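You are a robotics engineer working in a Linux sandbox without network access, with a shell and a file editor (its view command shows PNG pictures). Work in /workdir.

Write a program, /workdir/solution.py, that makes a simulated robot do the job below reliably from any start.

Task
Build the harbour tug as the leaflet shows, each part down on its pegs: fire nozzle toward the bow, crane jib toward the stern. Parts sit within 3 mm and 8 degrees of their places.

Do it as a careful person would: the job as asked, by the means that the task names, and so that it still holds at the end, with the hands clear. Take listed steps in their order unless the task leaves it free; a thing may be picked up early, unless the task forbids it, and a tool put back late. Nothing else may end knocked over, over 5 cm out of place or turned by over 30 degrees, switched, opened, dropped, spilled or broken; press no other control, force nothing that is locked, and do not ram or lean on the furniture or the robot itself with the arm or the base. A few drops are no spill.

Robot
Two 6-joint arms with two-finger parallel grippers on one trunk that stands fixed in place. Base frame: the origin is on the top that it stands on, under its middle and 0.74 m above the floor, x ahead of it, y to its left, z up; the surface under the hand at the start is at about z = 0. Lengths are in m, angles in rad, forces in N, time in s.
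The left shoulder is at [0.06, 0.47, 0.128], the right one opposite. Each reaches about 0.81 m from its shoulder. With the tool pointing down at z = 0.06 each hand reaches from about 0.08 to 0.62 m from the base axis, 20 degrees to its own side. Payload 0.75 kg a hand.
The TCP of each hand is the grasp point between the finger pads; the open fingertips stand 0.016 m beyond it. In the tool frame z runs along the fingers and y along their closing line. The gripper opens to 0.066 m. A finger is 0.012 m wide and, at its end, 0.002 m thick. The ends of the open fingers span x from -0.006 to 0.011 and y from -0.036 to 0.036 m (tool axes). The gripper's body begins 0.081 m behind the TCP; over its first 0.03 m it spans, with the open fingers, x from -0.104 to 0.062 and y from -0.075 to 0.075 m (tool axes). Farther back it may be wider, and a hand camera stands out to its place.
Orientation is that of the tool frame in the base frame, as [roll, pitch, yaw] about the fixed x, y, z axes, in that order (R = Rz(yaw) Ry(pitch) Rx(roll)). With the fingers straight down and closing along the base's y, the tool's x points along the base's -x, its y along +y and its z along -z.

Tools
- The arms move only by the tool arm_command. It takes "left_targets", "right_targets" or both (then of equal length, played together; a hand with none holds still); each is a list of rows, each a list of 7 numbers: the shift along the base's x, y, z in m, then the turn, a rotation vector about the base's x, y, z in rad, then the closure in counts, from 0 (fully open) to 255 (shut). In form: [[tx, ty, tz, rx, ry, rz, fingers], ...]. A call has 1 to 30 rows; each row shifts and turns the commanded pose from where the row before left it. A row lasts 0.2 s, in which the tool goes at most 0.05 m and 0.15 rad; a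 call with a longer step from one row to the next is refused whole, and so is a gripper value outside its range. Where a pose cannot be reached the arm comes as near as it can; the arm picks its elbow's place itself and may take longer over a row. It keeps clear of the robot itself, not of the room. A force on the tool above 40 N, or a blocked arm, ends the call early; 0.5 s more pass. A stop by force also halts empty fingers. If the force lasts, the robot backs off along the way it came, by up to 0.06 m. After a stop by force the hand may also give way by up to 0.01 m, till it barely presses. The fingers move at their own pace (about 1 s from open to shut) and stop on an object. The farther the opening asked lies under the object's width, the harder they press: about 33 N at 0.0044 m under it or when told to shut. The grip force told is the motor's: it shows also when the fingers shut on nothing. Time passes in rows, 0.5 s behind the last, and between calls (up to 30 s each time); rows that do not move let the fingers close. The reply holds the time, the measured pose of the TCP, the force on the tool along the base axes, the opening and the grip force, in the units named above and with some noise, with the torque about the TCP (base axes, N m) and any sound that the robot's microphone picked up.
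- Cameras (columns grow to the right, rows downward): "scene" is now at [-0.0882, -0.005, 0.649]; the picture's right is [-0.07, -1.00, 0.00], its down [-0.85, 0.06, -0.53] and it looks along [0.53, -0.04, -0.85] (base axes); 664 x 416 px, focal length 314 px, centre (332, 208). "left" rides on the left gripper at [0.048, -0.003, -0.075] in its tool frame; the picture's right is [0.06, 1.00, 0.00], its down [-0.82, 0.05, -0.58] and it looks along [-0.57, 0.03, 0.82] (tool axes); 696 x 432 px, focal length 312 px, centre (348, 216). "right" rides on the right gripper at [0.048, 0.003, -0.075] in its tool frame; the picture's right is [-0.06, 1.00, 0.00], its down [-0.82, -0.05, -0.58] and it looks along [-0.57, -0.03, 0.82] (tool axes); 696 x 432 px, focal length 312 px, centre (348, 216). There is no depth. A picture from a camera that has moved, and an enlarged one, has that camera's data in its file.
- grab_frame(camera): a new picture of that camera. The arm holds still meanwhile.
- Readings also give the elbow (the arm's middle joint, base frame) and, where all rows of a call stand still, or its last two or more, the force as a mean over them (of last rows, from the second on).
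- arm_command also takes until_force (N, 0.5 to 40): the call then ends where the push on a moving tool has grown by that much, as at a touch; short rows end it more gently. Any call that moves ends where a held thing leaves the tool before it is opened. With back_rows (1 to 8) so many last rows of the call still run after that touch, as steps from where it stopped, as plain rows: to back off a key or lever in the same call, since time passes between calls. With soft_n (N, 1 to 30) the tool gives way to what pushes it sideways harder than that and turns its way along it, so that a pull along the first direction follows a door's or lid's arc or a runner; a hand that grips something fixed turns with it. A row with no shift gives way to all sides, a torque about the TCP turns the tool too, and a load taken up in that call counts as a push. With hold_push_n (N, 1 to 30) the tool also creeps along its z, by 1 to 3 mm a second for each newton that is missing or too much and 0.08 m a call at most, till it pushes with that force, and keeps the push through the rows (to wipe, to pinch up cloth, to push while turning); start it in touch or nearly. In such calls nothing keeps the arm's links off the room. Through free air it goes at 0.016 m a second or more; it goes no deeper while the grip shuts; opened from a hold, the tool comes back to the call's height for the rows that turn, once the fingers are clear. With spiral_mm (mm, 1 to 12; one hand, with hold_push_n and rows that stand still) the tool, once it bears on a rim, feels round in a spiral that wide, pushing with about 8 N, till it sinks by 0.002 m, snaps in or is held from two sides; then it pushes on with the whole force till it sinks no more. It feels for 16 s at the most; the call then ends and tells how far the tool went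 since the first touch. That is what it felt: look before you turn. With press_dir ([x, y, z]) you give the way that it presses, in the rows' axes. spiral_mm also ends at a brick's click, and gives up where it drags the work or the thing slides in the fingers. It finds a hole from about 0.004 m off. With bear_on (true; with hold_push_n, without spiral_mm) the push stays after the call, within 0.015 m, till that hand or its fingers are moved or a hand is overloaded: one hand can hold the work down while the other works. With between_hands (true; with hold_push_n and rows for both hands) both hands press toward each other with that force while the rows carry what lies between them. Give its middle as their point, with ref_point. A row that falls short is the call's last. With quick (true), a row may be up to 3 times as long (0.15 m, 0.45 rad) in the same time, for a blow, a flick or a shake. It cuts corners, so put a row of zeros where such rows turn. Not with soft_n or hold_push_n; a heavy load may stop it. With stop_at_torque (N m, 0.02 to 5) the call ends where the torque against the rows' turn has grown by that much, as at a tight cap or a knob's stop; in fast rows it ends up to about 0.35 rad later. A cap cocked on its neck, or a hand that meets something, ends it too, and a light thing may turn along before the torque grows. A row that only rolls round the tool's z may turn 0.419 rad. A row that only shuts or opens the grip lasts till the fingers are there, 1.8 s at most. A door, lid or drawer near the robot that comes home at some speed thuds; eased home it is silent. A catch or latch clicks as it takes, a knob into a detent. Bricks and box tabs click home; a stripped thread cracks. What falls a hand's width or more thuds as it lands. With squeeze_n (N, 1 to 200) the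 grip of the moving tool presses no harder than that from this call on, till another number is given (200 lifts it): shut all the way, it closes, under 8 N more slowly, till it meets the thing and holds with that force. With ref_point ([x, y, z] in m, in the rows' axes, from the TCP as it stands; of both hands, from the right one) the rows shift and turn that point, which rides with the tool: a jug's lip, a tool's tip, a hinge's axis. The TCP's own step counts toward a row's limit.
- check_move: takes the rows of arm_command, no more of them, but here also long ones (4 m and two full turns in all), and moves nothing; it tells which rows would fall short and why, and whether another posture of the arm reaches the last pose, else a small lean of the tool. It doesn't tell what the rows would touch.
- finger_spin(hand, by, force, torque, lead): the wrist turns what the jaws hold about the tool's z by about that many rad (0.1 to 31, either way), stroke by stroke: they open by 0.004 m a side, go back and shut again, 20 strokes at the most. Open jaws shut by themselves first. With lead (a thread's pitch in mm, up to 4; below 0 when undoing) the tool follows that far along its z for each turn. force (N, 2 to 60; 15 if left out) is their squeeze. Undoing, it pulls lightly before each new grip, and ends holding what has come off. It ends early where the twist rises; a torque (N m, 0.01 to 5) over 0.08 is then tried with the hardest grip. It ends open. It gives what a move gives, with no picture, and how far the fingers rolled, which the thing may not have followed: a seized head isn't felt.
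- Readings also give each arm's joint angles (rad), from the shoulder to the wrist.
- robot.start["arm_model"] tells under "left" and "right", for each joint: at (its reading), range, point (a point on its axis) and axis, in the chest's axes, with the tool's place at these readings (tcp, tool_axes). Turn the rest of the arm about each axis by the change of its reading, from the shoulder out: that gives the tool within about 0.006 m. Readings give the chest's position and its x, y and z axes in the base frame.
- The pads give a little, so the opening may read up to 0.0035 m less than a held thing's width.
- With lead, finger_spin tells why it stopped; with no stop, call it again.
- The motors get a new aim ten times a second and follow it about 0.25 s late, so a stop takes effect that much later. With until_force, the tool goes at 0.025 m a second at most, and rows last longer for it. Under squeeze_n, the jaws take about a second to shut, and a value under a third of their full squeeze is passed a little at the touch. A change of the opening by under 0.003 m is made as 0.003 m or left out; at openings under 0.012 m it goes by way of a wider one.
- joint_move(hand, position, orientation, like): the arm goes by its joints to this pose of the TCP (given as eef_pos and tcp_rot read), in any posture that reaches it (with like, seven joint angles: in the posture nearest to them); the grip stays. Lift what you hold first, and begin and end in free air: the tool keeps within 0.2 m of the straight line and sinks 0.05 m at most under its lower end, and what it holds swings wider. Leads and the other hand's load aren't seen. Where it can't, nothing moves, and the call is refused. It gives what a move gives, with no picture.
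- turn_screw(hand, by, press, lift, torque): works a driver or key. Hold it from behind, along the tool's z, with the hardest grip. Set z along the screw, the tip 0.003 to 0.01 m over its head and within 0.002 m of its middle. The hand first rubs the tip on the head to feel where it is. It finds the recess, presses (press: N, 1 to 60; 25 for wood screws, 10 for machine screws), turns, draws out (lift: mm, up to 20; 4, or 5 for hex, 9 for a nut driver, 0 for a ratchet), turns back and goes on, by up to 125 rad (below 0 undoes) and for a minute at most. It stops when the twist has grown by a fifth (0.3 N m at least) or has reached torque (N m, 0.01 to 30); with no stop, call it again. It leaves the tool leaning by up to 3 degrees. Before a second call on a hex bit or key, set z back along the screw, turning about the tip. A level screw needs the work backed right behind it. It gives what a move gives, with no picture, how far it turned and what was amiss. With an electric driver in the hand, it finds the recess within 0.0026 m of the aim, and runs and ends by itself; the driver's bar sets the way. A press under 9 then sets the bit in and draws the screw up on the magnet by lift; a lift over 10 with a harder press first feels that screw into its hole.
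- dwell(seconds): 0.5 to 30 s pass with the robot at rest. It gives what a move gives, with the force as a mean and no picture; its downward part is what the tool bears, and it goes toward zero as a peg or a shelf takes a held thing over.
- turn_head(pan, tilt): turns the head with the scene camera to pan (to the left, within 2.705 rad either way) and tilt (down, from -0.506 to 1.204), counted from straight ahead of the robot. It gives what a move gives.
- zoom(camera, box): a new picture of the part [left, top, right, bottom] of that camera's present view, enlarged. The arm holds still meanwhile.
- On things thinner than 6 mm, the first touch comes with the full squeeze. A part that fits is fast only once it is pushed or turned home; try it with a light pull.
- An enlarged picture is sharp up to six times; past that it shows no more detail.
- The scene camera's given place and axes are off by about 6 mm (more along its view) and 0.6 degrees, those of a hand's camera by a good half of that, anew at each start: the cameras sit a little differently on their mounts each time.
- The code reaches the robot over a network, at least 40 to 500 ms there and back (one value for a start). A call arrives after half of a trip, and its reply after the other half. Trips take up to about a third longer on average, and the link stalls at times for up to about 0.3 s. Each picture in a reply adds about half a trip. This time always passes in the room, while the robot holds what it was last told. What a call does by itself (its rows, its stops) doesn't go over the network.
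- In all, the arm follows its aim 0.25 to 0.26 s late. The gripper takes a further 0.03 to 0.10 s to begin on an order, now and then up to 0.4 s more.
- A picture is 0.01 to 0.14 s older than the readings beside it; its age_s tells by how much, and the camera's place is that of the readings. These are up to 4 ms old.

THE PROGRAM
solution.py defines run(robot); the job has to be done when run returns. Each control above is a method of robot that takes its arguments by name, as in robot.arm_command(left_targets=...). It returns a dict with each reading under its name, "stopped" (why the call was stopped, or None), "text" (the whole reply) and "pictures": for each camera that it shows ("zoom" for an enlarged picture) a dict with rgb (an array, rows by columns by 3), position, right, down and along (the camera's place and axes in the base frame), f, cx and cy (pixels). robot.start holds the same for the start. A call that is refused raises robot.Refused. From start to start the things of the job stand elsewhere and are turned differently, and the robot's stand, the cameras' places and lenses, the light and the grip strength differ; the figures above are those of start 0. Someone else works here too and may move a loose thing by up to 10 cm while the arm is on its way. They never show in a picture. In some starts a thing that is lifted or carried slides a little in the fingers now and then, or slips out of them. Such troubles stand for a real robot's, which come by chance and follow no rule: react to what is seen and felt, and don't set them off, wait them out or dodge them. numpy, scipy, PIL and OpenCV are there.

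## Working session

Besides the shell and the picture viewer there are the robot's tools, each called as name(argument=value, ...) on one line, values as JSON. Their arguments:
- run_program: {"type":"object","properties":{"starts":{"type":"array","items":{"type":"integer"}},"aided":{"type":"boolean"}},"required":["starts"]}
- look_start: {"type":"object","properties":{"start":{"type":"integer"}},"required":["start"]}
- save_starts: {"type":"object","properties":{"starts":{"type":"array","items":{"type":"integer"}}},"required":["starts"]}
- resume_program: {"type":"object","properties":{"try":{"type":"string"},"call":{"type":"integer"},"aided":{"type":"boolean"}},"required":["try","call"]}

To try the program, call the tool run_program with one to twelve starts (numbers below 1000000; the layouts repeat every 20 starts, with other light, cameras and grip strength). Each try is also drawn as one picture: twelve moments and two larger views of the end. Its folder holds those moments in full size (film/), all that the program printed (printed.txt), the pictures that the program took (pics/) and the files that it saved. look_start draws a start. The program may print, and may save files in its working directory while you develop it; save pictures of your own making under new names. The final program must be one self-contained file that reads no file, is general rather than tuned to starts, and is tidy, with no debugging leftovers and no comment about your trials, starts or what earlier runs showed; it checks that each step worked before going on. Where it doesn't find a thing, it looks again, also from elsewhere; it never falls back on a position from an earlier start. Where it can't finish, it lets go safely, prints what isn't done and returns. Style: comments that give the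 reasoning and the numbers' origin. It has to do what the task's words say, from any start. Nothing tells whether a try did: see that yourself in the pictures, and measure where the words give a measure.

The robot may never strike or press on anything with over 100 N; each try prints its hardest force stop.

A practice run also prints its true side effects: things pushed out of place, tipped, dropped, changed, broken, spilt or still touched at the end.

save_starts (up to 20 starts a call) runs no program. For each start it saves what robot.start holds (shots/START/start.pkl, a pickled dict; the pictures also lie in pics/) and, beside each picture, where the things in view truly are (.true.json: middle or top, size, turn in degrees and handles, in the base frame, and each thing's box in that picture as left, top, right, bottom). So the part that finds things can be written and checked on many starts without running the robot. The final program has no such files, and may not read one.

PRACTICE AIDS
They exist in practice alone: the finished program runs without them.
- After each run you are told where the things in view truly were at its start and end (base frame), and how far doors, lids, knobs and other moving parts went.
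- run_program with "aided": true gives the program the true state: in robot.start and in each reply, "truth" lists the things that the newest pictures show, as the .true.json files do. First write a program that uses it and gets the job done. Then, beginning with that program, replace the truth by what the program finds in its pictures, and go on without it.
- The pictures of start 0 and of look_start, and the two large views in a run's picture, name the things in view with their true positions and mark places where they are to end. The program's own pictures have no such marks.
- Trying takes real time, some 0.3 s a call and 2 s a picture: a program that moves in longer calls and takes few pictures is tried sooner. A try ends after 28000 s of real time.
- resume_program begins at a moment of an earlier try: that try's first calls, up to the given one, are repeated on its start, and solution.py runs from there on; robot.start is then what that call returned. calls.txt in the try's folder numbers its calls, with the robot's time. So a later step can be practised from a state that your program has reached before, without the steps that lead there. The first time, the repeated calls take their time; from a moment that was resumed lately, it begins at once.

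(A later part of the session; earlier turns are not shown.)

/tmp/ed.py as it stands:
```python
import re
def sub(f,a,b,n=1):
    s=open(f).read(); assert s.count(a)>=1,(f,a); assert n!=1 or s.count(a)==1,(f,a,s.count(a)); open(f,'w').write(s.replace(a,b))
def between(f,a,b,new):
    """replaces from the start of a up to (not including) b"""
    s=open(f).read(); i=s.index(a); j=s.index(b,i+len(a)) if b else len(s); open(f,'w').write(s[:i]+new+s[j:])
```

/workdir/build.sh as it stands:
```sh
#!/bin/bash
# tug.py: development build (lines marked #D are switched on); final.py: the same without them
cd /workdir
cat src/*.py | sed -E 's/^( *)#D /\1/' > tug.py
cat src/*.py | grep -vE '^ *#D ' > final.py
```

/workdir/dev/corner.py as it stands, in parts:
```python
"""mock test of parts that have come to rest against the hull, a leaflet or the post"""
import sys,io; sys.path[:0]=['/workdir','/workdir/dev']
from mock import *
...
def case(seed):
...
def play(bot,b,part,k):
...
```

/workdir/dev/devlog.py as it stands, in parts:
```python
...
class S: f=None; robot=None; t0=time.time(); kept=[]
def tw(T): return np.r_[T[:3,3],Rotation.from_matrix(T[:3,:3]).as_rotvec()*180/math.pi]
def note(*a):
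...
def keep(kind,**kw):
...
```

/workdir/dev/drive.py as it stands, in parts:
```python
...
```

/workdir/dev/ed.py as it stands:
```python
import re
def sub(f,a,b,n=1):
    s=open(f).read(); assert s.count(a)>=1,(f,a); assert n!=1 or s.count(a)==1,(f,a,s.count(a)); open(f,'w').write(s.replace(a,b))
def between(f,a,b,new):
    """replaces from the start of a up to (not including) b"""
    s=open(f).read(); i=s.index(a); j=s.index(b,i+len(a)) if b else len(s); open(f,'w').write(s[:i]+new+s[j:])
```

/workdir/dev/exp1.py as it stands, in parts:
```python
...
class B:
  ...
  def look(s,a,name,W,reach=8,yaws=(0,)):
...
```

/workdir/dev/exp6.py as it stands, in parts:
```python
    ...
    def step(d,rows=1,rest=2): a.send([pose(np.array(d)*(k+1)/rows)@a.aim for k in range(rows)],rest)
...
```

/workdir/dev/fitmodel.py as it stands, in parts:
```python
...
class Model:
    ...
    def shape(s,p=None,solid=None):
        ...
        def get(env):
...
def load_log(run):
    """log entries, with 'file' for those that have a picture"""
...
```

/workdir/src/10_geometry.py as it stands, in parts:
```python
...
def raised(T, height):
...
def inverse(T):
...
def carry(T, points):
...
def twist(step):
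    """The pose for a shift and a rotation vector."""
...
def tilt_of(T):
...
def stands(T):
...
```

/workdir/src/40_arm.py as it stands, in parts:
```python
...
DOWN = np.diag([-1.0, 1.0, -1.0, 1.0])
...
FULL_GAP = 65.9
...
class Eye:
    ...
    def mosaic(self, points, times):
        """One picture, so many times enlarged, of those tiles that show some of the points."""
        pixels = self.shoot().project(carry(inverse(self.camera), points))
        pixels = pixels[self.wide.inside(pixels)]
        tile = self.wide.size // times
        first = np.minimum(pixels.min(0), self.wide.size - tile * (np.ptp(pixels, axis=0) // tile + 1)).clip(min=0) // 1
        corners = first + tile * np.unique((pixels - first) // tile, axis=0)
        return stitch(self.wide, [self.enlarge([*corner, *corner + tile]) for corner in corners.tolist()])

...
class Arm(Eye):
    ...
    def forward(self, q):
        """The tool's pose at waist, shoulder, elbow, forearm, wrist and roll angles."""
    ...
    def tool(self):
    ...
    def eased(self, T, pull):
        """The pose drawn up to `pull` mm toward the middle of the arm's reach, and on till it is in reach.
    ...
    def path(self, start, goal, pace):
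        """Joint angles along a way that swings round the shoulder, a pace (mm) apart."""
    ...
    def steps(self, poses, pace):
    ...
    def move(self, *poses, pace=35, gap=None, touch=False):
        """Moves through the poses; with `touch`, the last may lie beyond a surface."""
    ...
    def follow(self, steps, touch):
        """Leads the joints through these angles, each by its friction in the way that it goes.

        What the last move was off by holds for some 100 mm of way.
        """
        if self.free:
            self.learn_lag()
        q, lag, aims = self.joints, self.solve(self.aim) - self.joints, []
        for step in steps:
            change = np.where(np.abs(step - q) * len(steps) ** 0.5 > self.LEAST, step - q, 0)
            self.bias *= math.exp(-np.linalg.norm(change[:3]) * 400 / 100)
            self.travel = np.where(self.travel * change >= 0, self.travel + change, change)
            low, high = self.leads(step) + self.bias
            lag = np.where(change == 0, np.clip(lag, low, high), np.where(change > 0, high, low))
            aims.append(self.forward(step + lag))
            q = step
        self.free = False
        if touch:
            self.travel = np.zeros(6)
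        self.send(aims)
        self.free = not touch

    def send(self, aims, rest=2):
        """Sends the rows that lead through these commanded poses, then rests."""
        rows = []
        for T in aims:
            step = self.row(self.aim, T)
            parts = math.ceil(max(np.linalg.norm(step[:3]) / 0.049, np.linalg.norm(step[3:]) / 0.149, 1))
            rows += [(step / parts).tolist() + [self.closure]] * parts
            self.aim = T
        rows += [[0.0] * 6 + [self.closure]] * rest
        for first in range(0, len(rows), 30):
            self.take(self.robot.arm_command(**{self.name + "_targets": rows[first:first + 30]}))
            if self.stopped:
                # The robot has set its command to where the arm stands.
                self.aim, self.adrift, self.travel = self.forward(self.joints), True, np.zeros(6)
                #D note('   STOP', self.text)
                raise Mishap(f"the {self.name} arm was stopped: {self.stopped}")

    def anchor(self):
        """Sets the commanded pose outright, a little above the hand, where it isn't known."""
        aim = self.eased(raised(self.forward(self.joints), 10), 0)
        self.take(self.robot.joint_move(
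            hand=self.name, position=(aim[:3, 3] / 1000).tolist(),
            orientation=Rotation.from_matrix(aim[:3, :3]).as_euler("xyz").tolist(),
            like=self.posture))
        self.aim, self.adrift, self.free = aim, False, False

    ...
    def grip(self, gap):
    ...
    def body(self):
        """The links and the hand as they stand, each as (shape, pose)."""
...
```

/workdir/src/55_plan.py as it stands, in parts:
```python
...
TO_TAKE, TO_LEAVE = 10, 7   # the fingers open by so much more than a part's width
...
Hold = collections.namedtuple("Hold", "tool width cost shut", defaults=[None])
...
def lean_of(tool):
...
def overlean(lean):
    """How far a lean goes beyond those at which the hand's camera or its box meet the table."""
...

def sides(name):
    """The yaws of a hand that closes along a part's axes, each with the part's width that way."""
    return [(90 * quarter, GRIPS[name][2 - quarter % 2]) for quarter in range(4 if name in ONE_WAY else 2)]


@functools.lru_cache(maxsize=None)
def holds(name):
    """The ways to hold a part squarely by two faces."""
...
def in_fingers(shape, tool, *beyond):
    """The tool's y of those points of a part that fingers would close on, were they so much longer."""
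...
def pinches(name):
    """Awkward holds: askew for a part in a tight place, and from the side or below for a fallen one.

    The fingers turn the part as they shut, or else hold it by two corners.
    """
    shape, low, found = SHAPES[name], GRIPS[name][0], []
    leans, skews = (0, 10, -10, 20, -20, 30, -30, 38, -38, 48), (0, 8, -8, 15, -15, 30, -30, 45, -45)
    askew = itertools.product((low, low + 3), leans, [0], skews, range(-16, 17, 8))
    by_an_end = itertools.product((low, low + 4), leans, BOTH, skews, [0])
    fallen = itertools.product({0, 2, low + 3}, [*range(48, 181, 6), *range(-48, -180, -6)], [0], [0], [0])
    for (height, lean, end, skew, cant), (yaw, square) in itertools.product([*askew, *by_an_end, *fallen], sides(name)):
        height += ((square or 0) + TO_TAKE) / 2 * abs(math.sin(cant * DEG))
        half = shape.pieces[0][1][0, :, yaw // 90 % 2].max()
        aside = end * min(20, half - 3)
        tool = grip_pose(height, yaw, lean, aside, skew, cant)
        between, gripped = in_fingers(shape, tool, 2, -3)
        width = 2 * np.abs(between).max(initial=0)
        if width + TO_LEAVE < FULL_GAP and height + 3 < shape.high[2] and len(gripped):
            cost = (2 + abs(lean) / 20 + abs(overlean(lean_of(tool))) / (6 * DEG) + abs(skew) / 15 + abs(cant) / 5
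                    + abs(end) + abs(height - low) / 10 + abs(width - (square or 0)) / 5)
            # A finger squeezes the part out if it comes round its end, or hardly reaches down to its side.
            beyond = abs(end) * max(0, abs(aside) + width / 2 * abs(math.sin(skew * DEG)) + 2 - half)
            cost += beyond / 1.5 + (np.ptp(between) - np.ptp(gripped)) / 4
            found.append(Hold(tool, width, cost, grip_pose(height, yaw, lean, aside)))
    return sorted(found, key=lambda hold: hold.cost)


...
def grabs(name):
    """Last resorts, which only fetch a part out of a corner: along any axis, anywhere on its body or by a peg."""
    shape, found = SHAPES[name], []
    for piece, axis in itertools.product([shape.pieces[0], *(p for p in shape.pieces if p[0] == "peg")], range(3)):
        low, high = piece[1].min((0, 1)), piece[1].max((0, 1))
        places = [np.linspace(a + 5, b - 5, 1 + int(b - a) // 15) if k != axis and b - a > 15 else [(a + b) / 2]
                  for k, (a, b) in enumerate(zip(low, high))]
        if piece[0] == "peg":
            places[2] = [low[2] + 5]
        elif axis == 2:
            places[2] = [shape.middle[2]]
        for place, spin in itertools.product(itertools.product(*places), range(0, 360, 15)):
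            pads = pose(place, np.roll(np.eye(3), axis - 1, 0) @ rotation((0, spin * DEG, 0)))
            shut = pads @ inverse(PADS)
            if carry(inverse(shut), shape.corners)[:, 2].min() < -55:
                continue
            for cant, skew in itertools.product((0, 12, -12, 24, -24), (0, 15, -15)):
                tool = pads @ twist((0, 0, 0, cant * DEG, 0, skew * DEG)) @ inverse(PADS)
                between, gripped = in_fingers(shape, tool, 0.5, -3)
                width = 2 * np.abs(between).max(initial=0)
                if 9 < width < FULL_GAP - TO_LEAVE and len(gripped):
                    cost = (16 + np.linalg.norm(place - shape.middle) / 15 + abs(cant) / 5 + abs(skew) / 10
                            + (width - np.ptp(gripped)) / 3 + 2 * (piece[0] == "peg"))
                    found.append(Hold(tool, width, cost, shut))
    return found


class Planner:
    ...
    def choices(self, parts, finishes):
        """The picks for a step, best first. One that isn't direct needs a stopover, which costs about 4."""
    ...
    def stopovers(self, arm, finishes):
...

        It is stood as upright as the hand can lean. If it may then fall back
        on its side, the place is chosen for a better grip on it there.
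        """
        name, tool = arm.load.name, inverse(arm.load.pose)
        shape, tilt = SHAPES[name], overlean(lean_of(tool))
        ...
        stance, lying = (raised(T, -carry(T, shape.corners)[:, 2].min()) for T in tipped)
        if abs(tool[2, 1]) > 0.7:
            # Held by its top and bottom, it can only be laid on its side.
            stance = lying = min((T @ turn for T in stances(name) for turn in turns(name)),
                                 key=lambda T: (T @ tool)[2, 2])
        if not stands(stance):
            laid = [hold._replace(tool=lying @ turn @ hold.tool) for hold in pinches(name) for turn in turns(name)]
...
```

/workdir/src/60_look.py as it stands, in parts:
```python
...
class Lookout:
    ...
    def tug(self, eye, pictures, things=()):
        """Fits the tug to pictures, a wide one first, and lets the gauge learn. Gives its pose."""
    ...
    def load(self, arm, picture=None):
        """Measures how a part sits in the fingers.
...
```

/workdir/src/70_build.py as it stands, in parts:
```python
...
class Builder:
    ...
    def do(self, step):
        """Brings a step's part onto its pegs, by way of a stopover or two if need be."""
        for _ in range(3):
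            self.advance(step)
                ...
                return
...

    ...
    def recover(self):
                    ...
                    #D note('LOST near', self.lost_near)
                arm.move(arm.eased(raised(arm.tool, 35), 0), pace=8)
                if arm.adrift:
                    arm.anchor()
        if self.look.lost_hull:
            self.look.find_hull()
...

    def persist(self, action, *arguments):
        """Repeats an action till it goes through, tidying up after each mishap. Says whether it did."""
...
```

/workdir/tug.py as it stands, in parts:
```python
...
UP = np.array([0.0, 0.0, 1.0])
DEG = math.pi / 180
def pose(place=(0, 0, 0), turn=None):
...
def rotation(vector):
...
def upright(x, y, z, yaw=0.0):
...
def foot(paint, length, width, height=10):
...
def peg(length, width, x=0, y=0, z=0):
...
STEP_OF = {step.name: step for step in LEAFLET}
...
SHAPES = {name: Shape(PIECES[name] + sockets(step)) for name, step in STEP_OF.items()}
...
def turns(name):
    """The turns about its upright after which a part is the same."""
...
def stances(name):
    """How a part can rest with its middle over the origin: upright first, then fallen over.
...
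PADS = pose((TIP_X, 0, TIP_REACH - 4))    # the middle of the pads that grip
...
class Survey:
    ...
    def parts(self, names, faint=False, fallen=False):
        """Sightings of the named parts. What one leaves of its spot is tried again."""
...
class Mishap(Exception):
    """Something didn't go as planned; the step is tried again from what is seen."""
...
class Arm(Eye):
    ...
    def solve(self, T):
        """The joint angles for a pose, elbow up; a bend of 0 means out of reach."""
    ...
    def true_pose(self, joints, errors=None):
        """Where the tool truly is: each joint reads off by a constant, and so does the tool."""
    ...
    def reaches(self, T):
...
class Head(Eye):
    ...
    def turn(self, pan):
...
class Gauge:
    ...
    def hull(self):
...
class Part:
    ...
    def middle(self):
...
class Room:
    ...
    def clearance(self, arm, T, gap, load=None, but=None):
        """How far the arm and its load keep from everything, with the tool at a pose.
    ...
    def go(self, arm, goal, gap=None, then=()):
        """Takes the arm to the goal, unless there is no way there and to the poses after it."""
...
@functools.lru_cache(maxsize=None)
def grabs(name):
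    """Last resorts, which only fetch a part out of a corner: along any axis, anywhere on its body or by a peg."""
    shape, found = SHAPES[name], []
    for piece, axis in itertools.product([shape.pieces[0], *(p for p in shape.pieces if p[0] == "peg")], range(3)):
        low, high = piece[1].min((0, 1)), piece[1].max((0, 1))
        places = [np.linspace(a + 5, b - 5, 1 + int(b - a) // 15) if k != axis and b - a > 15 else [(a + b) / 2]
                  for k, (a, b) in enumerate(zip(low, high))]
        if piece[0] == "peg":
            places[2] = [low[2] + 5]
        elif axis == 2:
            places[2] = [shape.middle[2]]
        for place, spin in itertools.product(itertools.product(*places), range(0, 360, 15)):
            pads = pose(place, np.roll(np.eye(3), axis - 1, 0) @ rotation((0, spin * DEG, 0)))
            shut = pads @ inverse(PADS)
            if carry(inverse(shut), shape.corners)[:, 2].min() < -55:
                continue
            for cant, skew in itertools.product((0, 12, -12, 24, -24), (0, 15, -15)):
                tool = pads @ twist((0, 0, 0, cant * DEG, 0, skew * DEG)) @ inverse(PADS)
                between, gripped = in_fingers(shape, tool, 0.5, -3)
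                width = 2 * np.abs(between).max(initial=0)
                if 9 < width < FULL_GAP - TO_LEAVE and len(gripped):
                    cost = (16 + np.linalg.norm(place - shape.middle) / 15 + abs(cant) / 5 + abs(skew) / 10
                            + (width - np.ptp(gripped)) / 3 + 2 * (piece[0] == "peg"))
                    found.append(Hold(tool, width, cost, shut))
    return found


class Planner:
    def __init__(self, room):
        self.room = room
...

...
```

```bash
cd /workdir && cat > /tmp/e.py <<'EOF'
import sys; sys.path[:0]=['/workdir/dev']
from ed import *
f='src/55_plan.py'
sub(f,'''def sides(name):''','''def end_to_end(tool):
    """Whether a hand closes on a part's top and bottom, so that it can only lay it on its side."""
    return abs(tool[2, 1]) > 0.7


def righting(tool):
    """The cost of standing up a part that is held so."""
    return 14 if end_to_end(tool) else (abs(lean_of(tool)) / 20 + abs(overlean(lean_of(tool))) / 6) / DEG


def sides(name):''')
sub(f,'''            cost = (2 + abs(lean) / 20 + abs(overlean(lean_of(tool))) / (6 * DEG) + abs(skew) / 15 + abs(cant) / 5
                    + abs(end) + abs(height - low) / 10 + abs(width - (square or 0)) / 5)
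''','''            cost = (2 + righting(tool) + abs(skew) / 15 + abs(cant) / 5
                    + abs(end) + abs(height - low) / 10 + abs(width - (square or 0)) / 5)
''')
sub(f,'''                    cost = (16 + np.linalg.norm(place - shape.middle) / 15 + abs(cant) / 5 + abs(skew) / 10
                            + (width - np.ptp(gripped)) / 3 + 2 * (piece[0] == "peg"))
''','''                    cost = (8 + righting(shut) + abs(skew) / 10 + abs(cant) / 5 + (width - np.ptp(gripped)) / 3
                            + np.linalg.norm(place - shape.middle) / 15 + 4 * (piece[0] == "peg"))
''')
sub(f,'''        if abs(tool[2, 1]) > 0.7:
            # Held by its top and bottom, it can only be laid on its side.
''','''        if end_to_end(tool):
''')
f='src/40_arm.py'
sub(f,'''        corners = first + tile * np.unique((pixels - first) // tile, axis=0)
''','''        corners = np.minimum(first + tile * np.unique((pixels - first) // tile, axis=0), self.wide.size - tile)
''')
EOF
./py /tmp/e.py && ./build.sh; ./py - <<'EOF'
import sys; sys.path[:0]=['/workdir','/workdir/dev']
from fitmodel import *
L=load_log('026_start155')
for i in list(range(686,698))+[738,739]:
    if i>=len(L): break
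    e=L[i]; r=e['res']; print(i,e['name'],len(e['kw'].get('right_targets',[])),r and (r.get('right_eef_pos'),r.get('right_tcp_rot'),r.get('right_opening')), np.round(e['kw'].get('right_targets',[[0]])[0],4))
L=load_log('026_start153')
for i in range(733,740): print(i,L[i]['name'],L[i]['kw'])
EOF
(timeout 500 ./py dev/corner.py 1 16 24 34 49 0 4 6 9 11 20 22 23 > /tmp/o3 2>&1 &) ; timeout 500 ./py dev/corner.py 51 53 70 73 25 26 27 31 33 36 45 46 47 > /tmp/o4 2>&1; sleep 20; cat /tmp/o3 /tmp/o4
```

```text
686 check_move 25 (None, None, None) [ 0.01  0.02 -0.01  0.01  0.   -0.06 54.  ]
687 check_move 25 (None, None, None) [ 0.    0.   -0.   -0.    0.02  0.01 54.  ]
688 arm_command 23 ([0.0717, -0.0799, 0.1119], [3.128, -0.415, 1.719], 0.0525) [ 0.01  0.02 -0.01  0.01 -0.   -0.06 54.  ]
689 arm_command 3 ([0.0725, -0.0816, 0.0838], [3.121, -0.415, 1.718], 0.0525) [-0.   -0.   -0.03  0.   -0.    0.   54.  ]
690 grab_frame 0 (None, None, None) [0]
691 zoom 0 (None, None, None) [0]
692 arm_command 5 ([0.0684, -0.0651, 0.0542], [3.119, -0.426, 1.724], 0.0525) [-0.    0.01 -0.01  0.02  0.   -0.   54.  ]
693 arm_command 5 ([0.0672, -0.0578, 0.0399], [3.128, -0.431, 1.719], 0.0525) [ 0.    0.   -0.01 -0.    0.   -0.   54.  ]
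694 arm_command 3 ([0.0673, -0.0575, 0.04], [3.126, -0.431, 1.719], 0.0624) [ 0.  0.  0.  0.  0.  0. 14.]
695 arm_command 7 ([0.0676, -0.0567, 0.0409], [3.126, -0.433, 1.719], 0.0624) [ 0.    0.01  0.02  0.04  0.   -0.   14.  ]
696 arm_command 3 ([0.0671, -0.0564, 0.0412], [3.127, -0.433, 1.721], 0.066) [0. 0. 0. 0. 0. 0. 0.]
697 arm_command 7 ([0.0671, -0.0562, 0.0413], [3.126, -0.433, 1.721], 0.066) [-0.    0.01  0.02  0.04  0.    0.    0.  ]
733 zoom {'camera': 'scene', 'box': [0.0, 100.0, np.float64(166.0), np.float64(204.0)]}
734 zoom {'camera': 'scene', 'box': [0.0, 204.0, np.float64(166.0), np.float64(308.0)]}
735 zoom {'camera': 'scene', 'box': [0.0, 308.0, np.float64(166.0), np.float64(412.0)]}
736 zoom {'camera': 'scene', 'box': [166.0, 100.0, np.float64(332.0), np.float64(204.0)]}
737 zoom {'camera': 'scene', 'box': [166.0, 204.0, np.float64(332.0), np.float64(308.0)]}
738 zoom {'camera': 'scene', 'box': [166.0, 308.0, np.float64(332.0), np.float64(412.0)]}
739 zoom {'camera': 'scene', 'box': [166.0, 412.0, np.float64(332.0), np.float64(516.0)]}
1 deckhouse lay 10 [ 192. -157.   17.] 1 hull | 180>127~180>76~90 r46>r25>r2 ok 46s
16 wheelhouse lay 11 [196. -21.  20.] 10 hull | 90>90~90 r26>r1 ok 17s
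24 deckhouse lay 6 [ 377. -356.   26.] 8 part | 90>90~90>90~90 r27>r27>r1 ok 8s
34 deckhouse lay 0 [ 271. -191.   26.] -0 hull | 90>90~90>90~90>90~90>90~90>90~90>90~90>90~90>90~90 r27>r27>r27>r27>r27>r27>r27>r27>r27 FAIL the deckhouse comes no  58s
49 deckhouse lay 7 [419. 218.  26.] 6 part | 90>90~90>90~90>90~90>90~90>90~90>90~90>90~90>90~90 l27>l27>l27>l27>l27>l27>l27>l27>l27 FAIL the deckhouse comes no  44s
0 smoke stack lay 12 [338. -44.  10.] 10 hull | 90>46~90 r20>r4 ok 28s
4 roof lay 18 [ 388. -363.   23.] 11 hull | 90>64~0 r23>r0 ok 34s
51 deckhouse lay 18 [ 240. -128.   16.] 11 hull | 0 r18>r1 ok 14s
53 smoke stack lay 0 [ 246. -193.   10.] 10 hull | 90>90~90 r27>r9>r0 ok 27s
70 roof lay 7 [174. 196.  25.] 2 hull | 90>90~90 l27>l2 ok 27s
73 smoke stack lay 9 [231. -50.   8.] 9 hull | 90>90~90 r27>r2 ok 8s
25 wheelhouse lay 3 [121. -78.  17.] 7 part | 153>124~149>52~0 r36>r20>r0 ok 30s
26 smoke stack lay 9 [ 164. -395.    8.] 4 robot | 90>52~90 r20>l6>r0 ok 46s
27 deckhouse lay 13 [501. 285.  17.] 3 card | 180>84~90 l28>l6>r1 ok 8s
31 wheelhouse lay 18 [314.  56.  18.] 8 hull | 149>66~90 l23>l9>r0 ok 14s
33 mast lay 8 [463. 278.   8.] 9 card | 95 l24>l0 ok 8s
36 deckhouse lay 3 [129. 320.  17.] 2 robot | 180>76~90 l25>r2 ok 4s
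45 mast lay 11 [391.  44.   8.] 10 hull | 95>24~95 l17>l15>r0 ok 16s
46 wheelhouse lay 18 [ 526. -156.   17.] 1 card | 153>100~90 r31>r1 ok 5s
47 deckhouse lay 14 [353. 258.  17.] 4 part | 180>96~90 l30>l1 ok 5s
```

```bash
cd /workdir && cat > /tmp/e.py <<'EOF'
import sys; sys.path[:0]=['/workdir/dev']
from ed import *
f='src/55_plan.py'
between(f,'def righting(tool):','def sides(name):','''def laying(name, tool):
    """How to lay down a part that is held end to end, as (cost, stance).

    One that is longer than the fingers' opening needs its width level for the next grip.
    """
    long = np.ptp(SHAPES[name].corners[:, 0]) > FULL_GAP
    return min((((tilt_of(T @ tool @ DOWN) / (20 * DEG)) ** 2 + 10 * long * abs(T[2, 1]), T)
                for T in (stance @ turn for stance in stances(name) for turn in turns(name))), key=by_cost)


def righting(name, tool):
    """The cost of standing up a part that is held so."""
    if end_to_end(tool):
        return 14 + laying(name, tool)[0]
    return (abs(lean_of(tool)) / 20 + abs(overlean(lean_of(tool))) / 6) / DEG


''')
sub(f,'2 + righting(tool) +','2 + righting(name, tool) +')
between(f,'''            if carry(inverse(shut), shape.corners)''','''    return found''','''            # The part must stay clear of the gripper's body.
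            if carry(inverse(shut), shape.corners)[:, 2].min() < -60:
                continue
            least = 8 + righting(name, shut) + np.linalg.norm(place - shape.middle) / 15 + 4 * (piece[0] == "peg")
            for cant, skew in itertools.product((0, 12, -12, 24, -24), (0, 15, -15)):
                tool = pads @ twist((0, 0, 0, cant * DEG, 0, skew * DEG)) @ inverse(PADS)
                between, gripped = in_fingers(shape, tool, 0.5, -3)
                width = 2 * np.abs(between).max(initial=0)
                if 9 < width < FULL_GAP - TO_LEAVE and len(gripped):
                    cost = least + abs(skew) / 10 + abs(cant) / 5 + (width - np.ptp(gripped)) / 3
                    found.append(Hold(tool, width, cost, shut))
''')
between(f,'''            stance = lying = min((T @ turn''','''        if not stands(stance):''','''            stance = lying = laying(name, tool)[1]
''')
f='src/40_arm.py'
sub(f,'''        self.send(aims)
        self.free = not touch
''','''        start = self.joints
        try:
            self.send(aims)
        except Mishap:
            # At the edge of where the robot lets it go, the only sure way is back.
            if self.stopped == "out of reach":
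                self.send([self.forward(q) for q in self.path(self.joints, start, 15)])
            raise
        self.free = not touch
''')
sub(f,'''                # The robot has set its command to where the arm stands.
''','''                # The robot has changed its command, to near where the arm stands.
''')
sub(f,'''    def anchor(self):''','''    def rise(self):
        """Lifts the hand clear. A command that isn't known is shifted as it is, and then set anew."""
        goal = self.eased(raised(self.tool, 40), 0)
        if self.adrift:
            self.send([self.forward(q) for q in self.steps([goal], 8)])
            self.anchor()
        else:
            self.move(goal, pace=8)

    def anchor(self):''')
f='src/70_build.py'
sub(f,'''                arm.move(arm.eased(raised(arm.tool, 35), 0), pace=8)
                if arm.adrift:
                    arm.anchor()
''','''                arm.rise()
''')
sub(f,'''by way of a stopover or two if need be."""
        for _ in range(3):''','''by way of stopovers if need be."""
        for _ in range(4):''')
EOF
./py /tmp/e.py && ./build.sh; sed -n '/^def tilt_of/,/^def swiv/p' src/10_geometry.py
(timeout 500 ./py dev/corner.py 34 49 24 1 16 6 9 11 20 22 23 > /tmp/o3 2>&1 &) ; timeout 500 ./py dev/corner.py 51 53 70 73 80 81 82 83 84 85 86 87 88 89 90 91 92 > /tmp/o4 2>&1; sleep 20; cat /tmp/o3 /tmp/o4
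```

```text
def tilt_of(T):
    return math.acos(np.clip(T[2, 2], -1, 1))


def stands(T):
    return tilt_of(T) < 15 * DEG


def swivelled(T, yaw):
34 deckhouse lay 0 [ 271. -191.   26.] -0 hull | 90 r28>r1 ok 8s
49 deckhouse lay 7 [419. 218.  26.] 6 part | 90>90~90 l32>l7>r1 ok 10s
24 deckhouse lay 6 [ 377. -356.   26.] 8 part | 90 r29>r1 ok 7s
1 deckhouse lay 10 [ 192. -157.   17.] 1 hull | 180>127~180>76~90 r46>r25>r2 ok 28s
16 wheelhouse lay 11 [196. -21.  20.] 10 hull | 90>90~90 r27>r1 ok 18s
6 deckhouse lay 10 [167.  28.  17.] 10 hull | 180>108~180>84~90 l33>l28>r9>r1 ok 10s
9 deckhouse lay 17 [ 475. -409.   17.] 4 card | 180>108~180>76~0 r33>r25>r1 ok 6s
11 wheelhouse lay 2 [ 340. -202.   17.] 11 hull | 153>46~0 r19>r0 ok 4s
20 mast lay 5 [466. -27.   8.] 6 card | 95>60~95 r28>r15>r0 ok 18s
22 smoke stack lay 7 [335. 113.  10.] 9 hull | 90 r20>l0 ok 13s
23 deckhouse lay 13 [496. -40.  17.] 7 card | 180>88~90 l28>l6>r1 ok 8s
51 deckhouse lay 18 [ 240. -128.   16.] 11 hull | 0 r18>r1 ok 15s
53 smoke stack lay 0 [ 246. -193.   10.] 10 hull | 90>90~90 r27>r2 ok 25s
70 roof lay 7 [174. 196.  25.] 2 hull | 90>90~90 l28>l2 ok 29s
73 smoke stack lay 9 [231. -50.   8.] 9 hull | 90>90~90 r27>r2 ok 9s
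80 mast lay 14 [ 386. -117.    8.] 3 hull | 95>58~95 r26>r14>r0 ok 39s
81 deckhouse lay 8 [381. 230.  17.] 6 hull | 0 l1 ok 1s
82 roof lay 19 [ 187. -486.    8.] 1 robot | 0 r1 ok 1s
83 roof lay 6 [ 149. -372.    8.] 6 robot | 0 r7>r0 ok 3s
84 roof lay 14 [98. 25.  9.] 11 part | 180>102~180>88~90 l39>l27>l10>r0 ok 61s
85 roof lay 0 [465.  11.   9.] 2 card | 0 r2 ok 2s
86 mast lay 12 [145. -83.   8.] 11 hull | 95>95~95 r27>r12>r0 ok 16s
87 wheelhouse lay 11 [ 149. -368.   21.] 11 robot | 90 r13>r0 ok 24s
88 wheelhouse lay 4 [ 121. -347.   18.] 8 robot | 149>112~90 r33>l9>r0 ok 51s
89 smoke stack lay 11 [ 376. -185.    8.] 4 hull | 90>90~90 r27>r2 ok 30s
90 roof lay 7 [462. 103.   8.] 1 card | 0 l2 ok 1s
91 roof lay 5 [274. 199.   8.] 6 hull | 0 l1 ok 1s
92 deckhouse lay 12 [152.   6.  17.] 6 hull | 180>97~90 l38>l9>r1 ok 12s
```

```bash
cd /workdir && ./py - <<'EOF'
import sys; sys.path[:0]=['/workdir','/workdir/dev']
from corner import *
for seed in (34,24,49,51):
    bot,b,part,k,lay,near=case(seed); P=part.pose.copy(); print(play(bot,b,part,k))
    for p in bot.picks:
        h=p.hold; print('  ',p.arm.name,'%.1f'%h.cost,'w %.1f'%h.width,'pads',(h.tool@PADS)[:3,3].round(),'y',h.tool[:3,1].round(2),'z',h.tool[:3,2].round(2),'world z',(P@p.turn@h.tool)[:3,2].round(2))
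EOF
```

```text
90 r28>r1 ok 8s
   right 23.7 w 35.3 pads [-50.  15.  31.] y [ 0.97 -0.18  0.18] z [ 0.   -0.71 -0.71] world z [-0.7  -0.06 -0.71]
   right 0.5 w 52.0 pads [ 0.  0. 11.] y [-0. -1.  0.] z [ 0.  0. -1.] world z [-1.   -0.09  0.  ]
90 r29>r1 ok 7s
   right 24.9 w 35.3 pads [-50. -15.  31.] y [0.97 0.18 0.18] z [ 0.    0.71 -0.71] world z [-0.64 -0.31 -0.71]
   right 0.5 w 52.0 pads [ 0.  0. 11.] y [0. 1. 0.] z [ 0.  0. -1.] world z [-0.9  -0.43  0.  ]
90>90~90 l32>l7>r1 ok 10s
   left 27.5 w 33.1 pads [ 0. -7. 16.] y [0. 0. 1.] z [-0.71 -0.71  0.  ] world z [ 0.01 -0.71 -0.71]
   left 2.5 w 52.0 pads [ 0.  0. 13.] y [-0. -1.  0.] z [-0.67  0.   -0.74] world z [-0.73 -0.68  0.  ]
   right 0.5 w 52.0 pads [ 0.  0. 11.] y [0. 1. 0.] z [ 0.  0. -1.] world z [-1.   -0.02  0.  ]
0 r18>r1 ok 11s
   right 13.0 w 12.0 pads [ 4.  0. 31.] y [0. 1. 0.] z [ 0.  0. -1.] world z [-0.  0. -1.]
   right 0.5 w 52.0 pads [ 0.  0. 11.] y [0. 1. 0.] z [ 0.  0. -1.] world z [ 0.  0. -1.]
```

```bash
cd /workdir && cat > /tmp/e.py <<'EOF'
import sys; sys.path[:0]=['/workdir/dev']
from ed import *
f='src/55_plan.py'
between(f,'''def grabs(name):''','''class Planner:''','''def grabs(name):
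    """Last resorts, which only fetch a part out of a corner: along any axis, anywhere on its body or by a peg."""
    shape, found = SHAPES[name], []
    pegs = [rings for paint, rings in shape.pieces if paint == "peg"]
    # The pads' middle keeps 5 mm inside the body, or 5 mm above a peg's foot.
    places = [np.linspace(low + 5, high - 5, int(high - low) // 30 * 2 + 3)
              for low, high in zip(shape.pieces[0][1].min((0, 1)), shape.pieces[0][1].max((0, 1)))]
    tilts = list(itertools.product((0, 12, -12, 24, -24), (0, 15, -15)))
    ways = [(axis, place, tilts, 8) for axis in range(3)
            for place in itertools.product(*places[:axis], [(0, 0, shape.middle[2])[axis]], *places[axis + 1:])]
    ways += [(axis, rings[0].mean(0) + 5 * UP, tilts[:1], 12) for axis in range(2) for rings in pegs]
    for (axis, place, tilts, least), spin in itertools.product(ways, range(0, 360, 15)):
        pads = pose(place, np.roll(np.eye(3), axis - 1, 0) @ rotation((0, spin * DEG, 0)))
        shut = pads @ inverse(PADS)
        least += righting(name, shut) + np.linalg.norm(place - shape.middle) / 15
        for cant, skew in tilts:
            tool = pads @ twist((0, 0, 0, cant * DEG, 0, skew * DEG)) @ inverse(PADS)
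            between, gripped = in_fingers(shape, tool, 0.5, -3)
            width = 2 * np.abs(between).max(initial=0)
            # The gripper's body begins 74 mm behind the TCP.
            if (9 < width < FULL_GAP - TO_LEAVE and len(gripped)
                    and carry(inverse(tool), shape.corners)[:, 2].min() > -60):
                found.append(Hold(tool, width, least + abs(skew) / 10 + abs(cant) / 5 + (width - np.ptp(gripped)) / 3, shut))
            elif cant == skew == 0:
                break
    return found


''')
sub(f,'''                found.append(Hold(tool, width, least + abs(skew) / 10 + abs(cant) / 5 + (width - np.ptp(gripped)) / 3, shut))
''','''                cost = least + abs(skew) / 10 + abs(cant) / 5 + (width - np.ptp(gripped)) / 3
                found.append(Hold(tool, width, cost, shut))
''')
EOF
./py /tmp/e.py && ./build.sh; ./py - <<'EOF'
import sys,time; sys.path[:0]=['/workdir','/workdir/dev']
from tug import *
for n in SHAPES:
    t=time.time(); g=grabs(n); print(n,len(g),'%.1f'%(time.time()-t),end='; ')
EOF
(timeout 500 ./py dev/corner.py 34 49 24 1 16 6 9 > /tmp/o3 2>&1 &) ; timeout 500 ./py dev/corner.py 51 53 70 73 50 80 84 > /tmp/o4 2>&1; sleep 20; cat /tmp/o3 /tmp/o4
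```

```text
bollard 9720 0.6; deck hatch 14040 0.8; towing post 14040 0.9; towing winch 13690 1.0; capstan 9720 0.6; anchor windlass 14040 0.8; crane post 9767 0.6; lifeboat 14040 0.8; life raft 9720 0.6; deckhouse 12856 2.8; crane jib 6926 0.4; wheelhouse 18130 1.7; fire nozzle 9720 0.5; smoke stack 9720 0.6; roof 17319 1.3; mast 9448 0.6; radar 9720 0.6; 34 deckhouse lay 0 [ 271. -191.   26.] -0 hull | 90>90~90 r32>l1 ok 12s
49 deckhouse lay 7 [419. 218.  26.] 6 part | 90>90~90 l32>l6>r1 ok 15s
24 deckhouse lay 6 [ 377. -356.   26.] 8 part | 90>90~90 r32>r1 ok 9s
1 deckhouse lay 10 [ 192. -157.   17.] 1 hull | 180>127~180>76~90 r46>r25>r2 ok 37s
16 wheelhouse lay 11 [196. -21.  20.] 10 hull | 90>90~90 r27>l7>r0 ok 30s
6 deckhouse lay 10 [167.  28.  17.] 10 hull | 180>108~180>84~90 l33>l28>r9>r1 ok 10s
9 deckhouse lay 17 [ 475. -409.   17.] 4 card | 180>108~180>76~0 r33>r25>r1 ok 6s
51 deckhouse lay 18 [ 240. -128.   16.] 11 hull | 0 r18>r1 ok 15s
53 smoke stack lay 0 [ 246. -193.   10.] 10 hull | 90>90~90 r26>r2 ok 38s
70 roof lay 7 [174. 196.  25.] 2 hull | 90>90~90 l27>l2 ok 49s
73 smoke stack lay 9 [231. -50.   8.] 9 hull | 90>90~90 r27>r2 ok 16s
50 smoke stack lay 15 [58. 37.  8.] 1 robot | 90  FAIL no hand can take the sm 100s
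80 mast lay 14 [ 386. -117.    8.] 3 hull | 95>58~95 r26>r14>r0 ok 53s
84 roof lay 14 [98. 25.  9.] 11 part | 180>102~180>82~90 l39>l26>l10>r0 ok 108s
```

```bash
cd /workdir && cat > /tmp/e.py <<'EOF'
import sys; sys.path[:0]=['/workdir/dev']
from ed import *
f='src/55_plan.py'
sub(f,'''@functools.lru_cache(maxsize=None)
def grabs''','''@functools.lru_cache(maxsize=1)
def grabs''')
sub(f,'''@functools.lru_cache(maxsize=None)
def pinches''','''@functools.lru_cache(maxsize=1)
def pinches''')
sub(f,'places = [np.linspace(low + 5, high - 5, int(high - low) // 30 * 2 + 3)','places = [np.unique(np.linspace(low + 5, high - 5, int(high - low) // 30 * 2 + 3))')
EOF
./py /tmp/e.py && ./build.sh; cat > dev/droptest3.py <<'EOF'
"""development only: lets the three wide parts topple off the rail, to practise fetching them out of corners"""
import sys,os,re; sys.path[:0]=['/workdir','/workdir/dev']
import drive, devlog
def what(robot):
    import tug, numpy as np
    from scipy.spatial.transform import Rotation
    b=tug.Builder(robot); rng=np.random.default_rng(int(abs(robot.start['left_eef_pos'][1])*1e5)); look=b.look
    steps=[tug.STEP_OF[n] for n in ('deckhouse','wheelhouse','roof')]; drops=set(steps)
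    force=rng.random()<0.5; pinches=tug.pinches; choices=b.planner.choices; S={'force':False}
    def ch(parts,finishes):
        picks=choices(parts,finishes)
        if not S['force']: return picks
        S['force']=False; P={id(h) for h in pinches(parts[0].name)}; devlog.note('FORCING')
        return (p for p in picks if id(p.hold) not in P)
    b.planner.choices=ch
    carry_over=b.carry_over
    def co(arm,step):
        out=carry_over(arm,step)
        if step in drops:
            drops.discard(step)
            for _ in range(200):
                at=b.gauge.hull@tug.pose((rng.uniform(-120,120),rng.choice([-1,1])*rng.uniform(62,78),0))
                T=tug.pose((*at[:2,3],arm.tool[2,3]))@tug.upright(0,0,0,rng.normal(0,0.5))@tug.pose(turn=arm.tool[:3,:3])
                low=tug.raised(T,80-tug.carry(T@arm.load.pose,tug.SHAPES[step.name].corners)[:,2].min())
                if arm.reaches(low) and b.room.clearance(arm,low,65,arm.load)>8 and b.room.go(arm,low): break
            devlog.note('TEST DROP',step.name,devlog.tw(tug.inverse(b.gauge.hull)@arm.tool@arm.load.pose))
            S['force']=force
            arm.grip(min(65,arm.gap+18)); raise tug.Mishap('test drop of the '+step.name)
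        return out
    b.carry_over=co
    def post():
        if S.get('post'): return
        S['post']=True; arm=b.arms[1]
        T=arm.true_pose(arm.solve(tug.pose((72.5,-81.6,83.8),Rotation.from_euler('xyz',[3.121,-0.415,1.718]).as_matrix())))
        if min(b.room.clearance(arm,T@tug.pose((0,0,z)),66) for z in (0,30,55))>-1 and b.room.go(arm,T,52):
            devlog.note('POST TEST'); arm.move(T@tug.pose((0,0,34)),pace=15); arm.move(T@tug.pose((0,0,55)),pace=10); devlog.note('POST not stopped')
    stages=[*[(a.anchor,) for a in b.arms],(look.find_hull,),*[(look.calibrate,a) for a in b.arms],(look.find_hull,),(look.find_furniture,),(look.search,),
        (lambda: devlog.keep('room',hull=b.gauge.hull,cards=b.room.cards,wall=b.room.wall,loose=[(p.name,p.pose) for p in b.room.loose],state=b.gauge.state.copy()),),(post,),*[(b.do,s) for s in steps]]
    advance=b.advance
    def adv(step):
        try: advance(step)
        except tug.Impasse:
            devlog.keep('stuck',name=step.name,hull=b.gauge.hull,cards=b.room.cards,wall=b.room.wall,loose=[(p.name,p.pose) for p in b.room.loose],built=[s.name for s in b.room.built]); raise
    b.advance=adv
    for stage in stages:
        if not b.persist(*stage): break
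    b.persist(b.room.park_both)
    print('force',force,'left',[s.name for s in steps if s not in b.room.built])
def run(robot): drive.run(robot,what)
EOF
cat > solution.py <<'EOF'
import sys; sys.path[:0]=['/workdir','/workdir/dev']
from droptest3 import run
EOF
grep -n "LEAFLET" src/70_build.py src/60_look.py
```

```text
src/70_build.py:221:                step = next(step for step in LEAFLET if step not in self.room.built)
src/70_build.py:250:                  *[(self.do, step) for step in LEAFLET]]
src/70_build.py:261:    left = [step.name for step in LEAFLET if step not in builder.room.built]
src/60_look.py:110:        return collections.Counter(step.name for step in LEAFLET if step not in self.room.built)
```

```bash
cd /workdir && ./py - <<'EOF'
import sys; sys.path[:0]=['/workdir/dev']
from ed import *
sub('dev/droptest3.py',"drops=set(steps)\n","drops=set(steps)\n    tug.LEAFLET[:]=steps+[s for s in tug.LEAFLET if s not in steps]\n")
EOF
./py -c "
import sys; sys.path[:0]=['/workdir','/workdir/dev']
import droptest3, tug"
```

```text
(no output)
```

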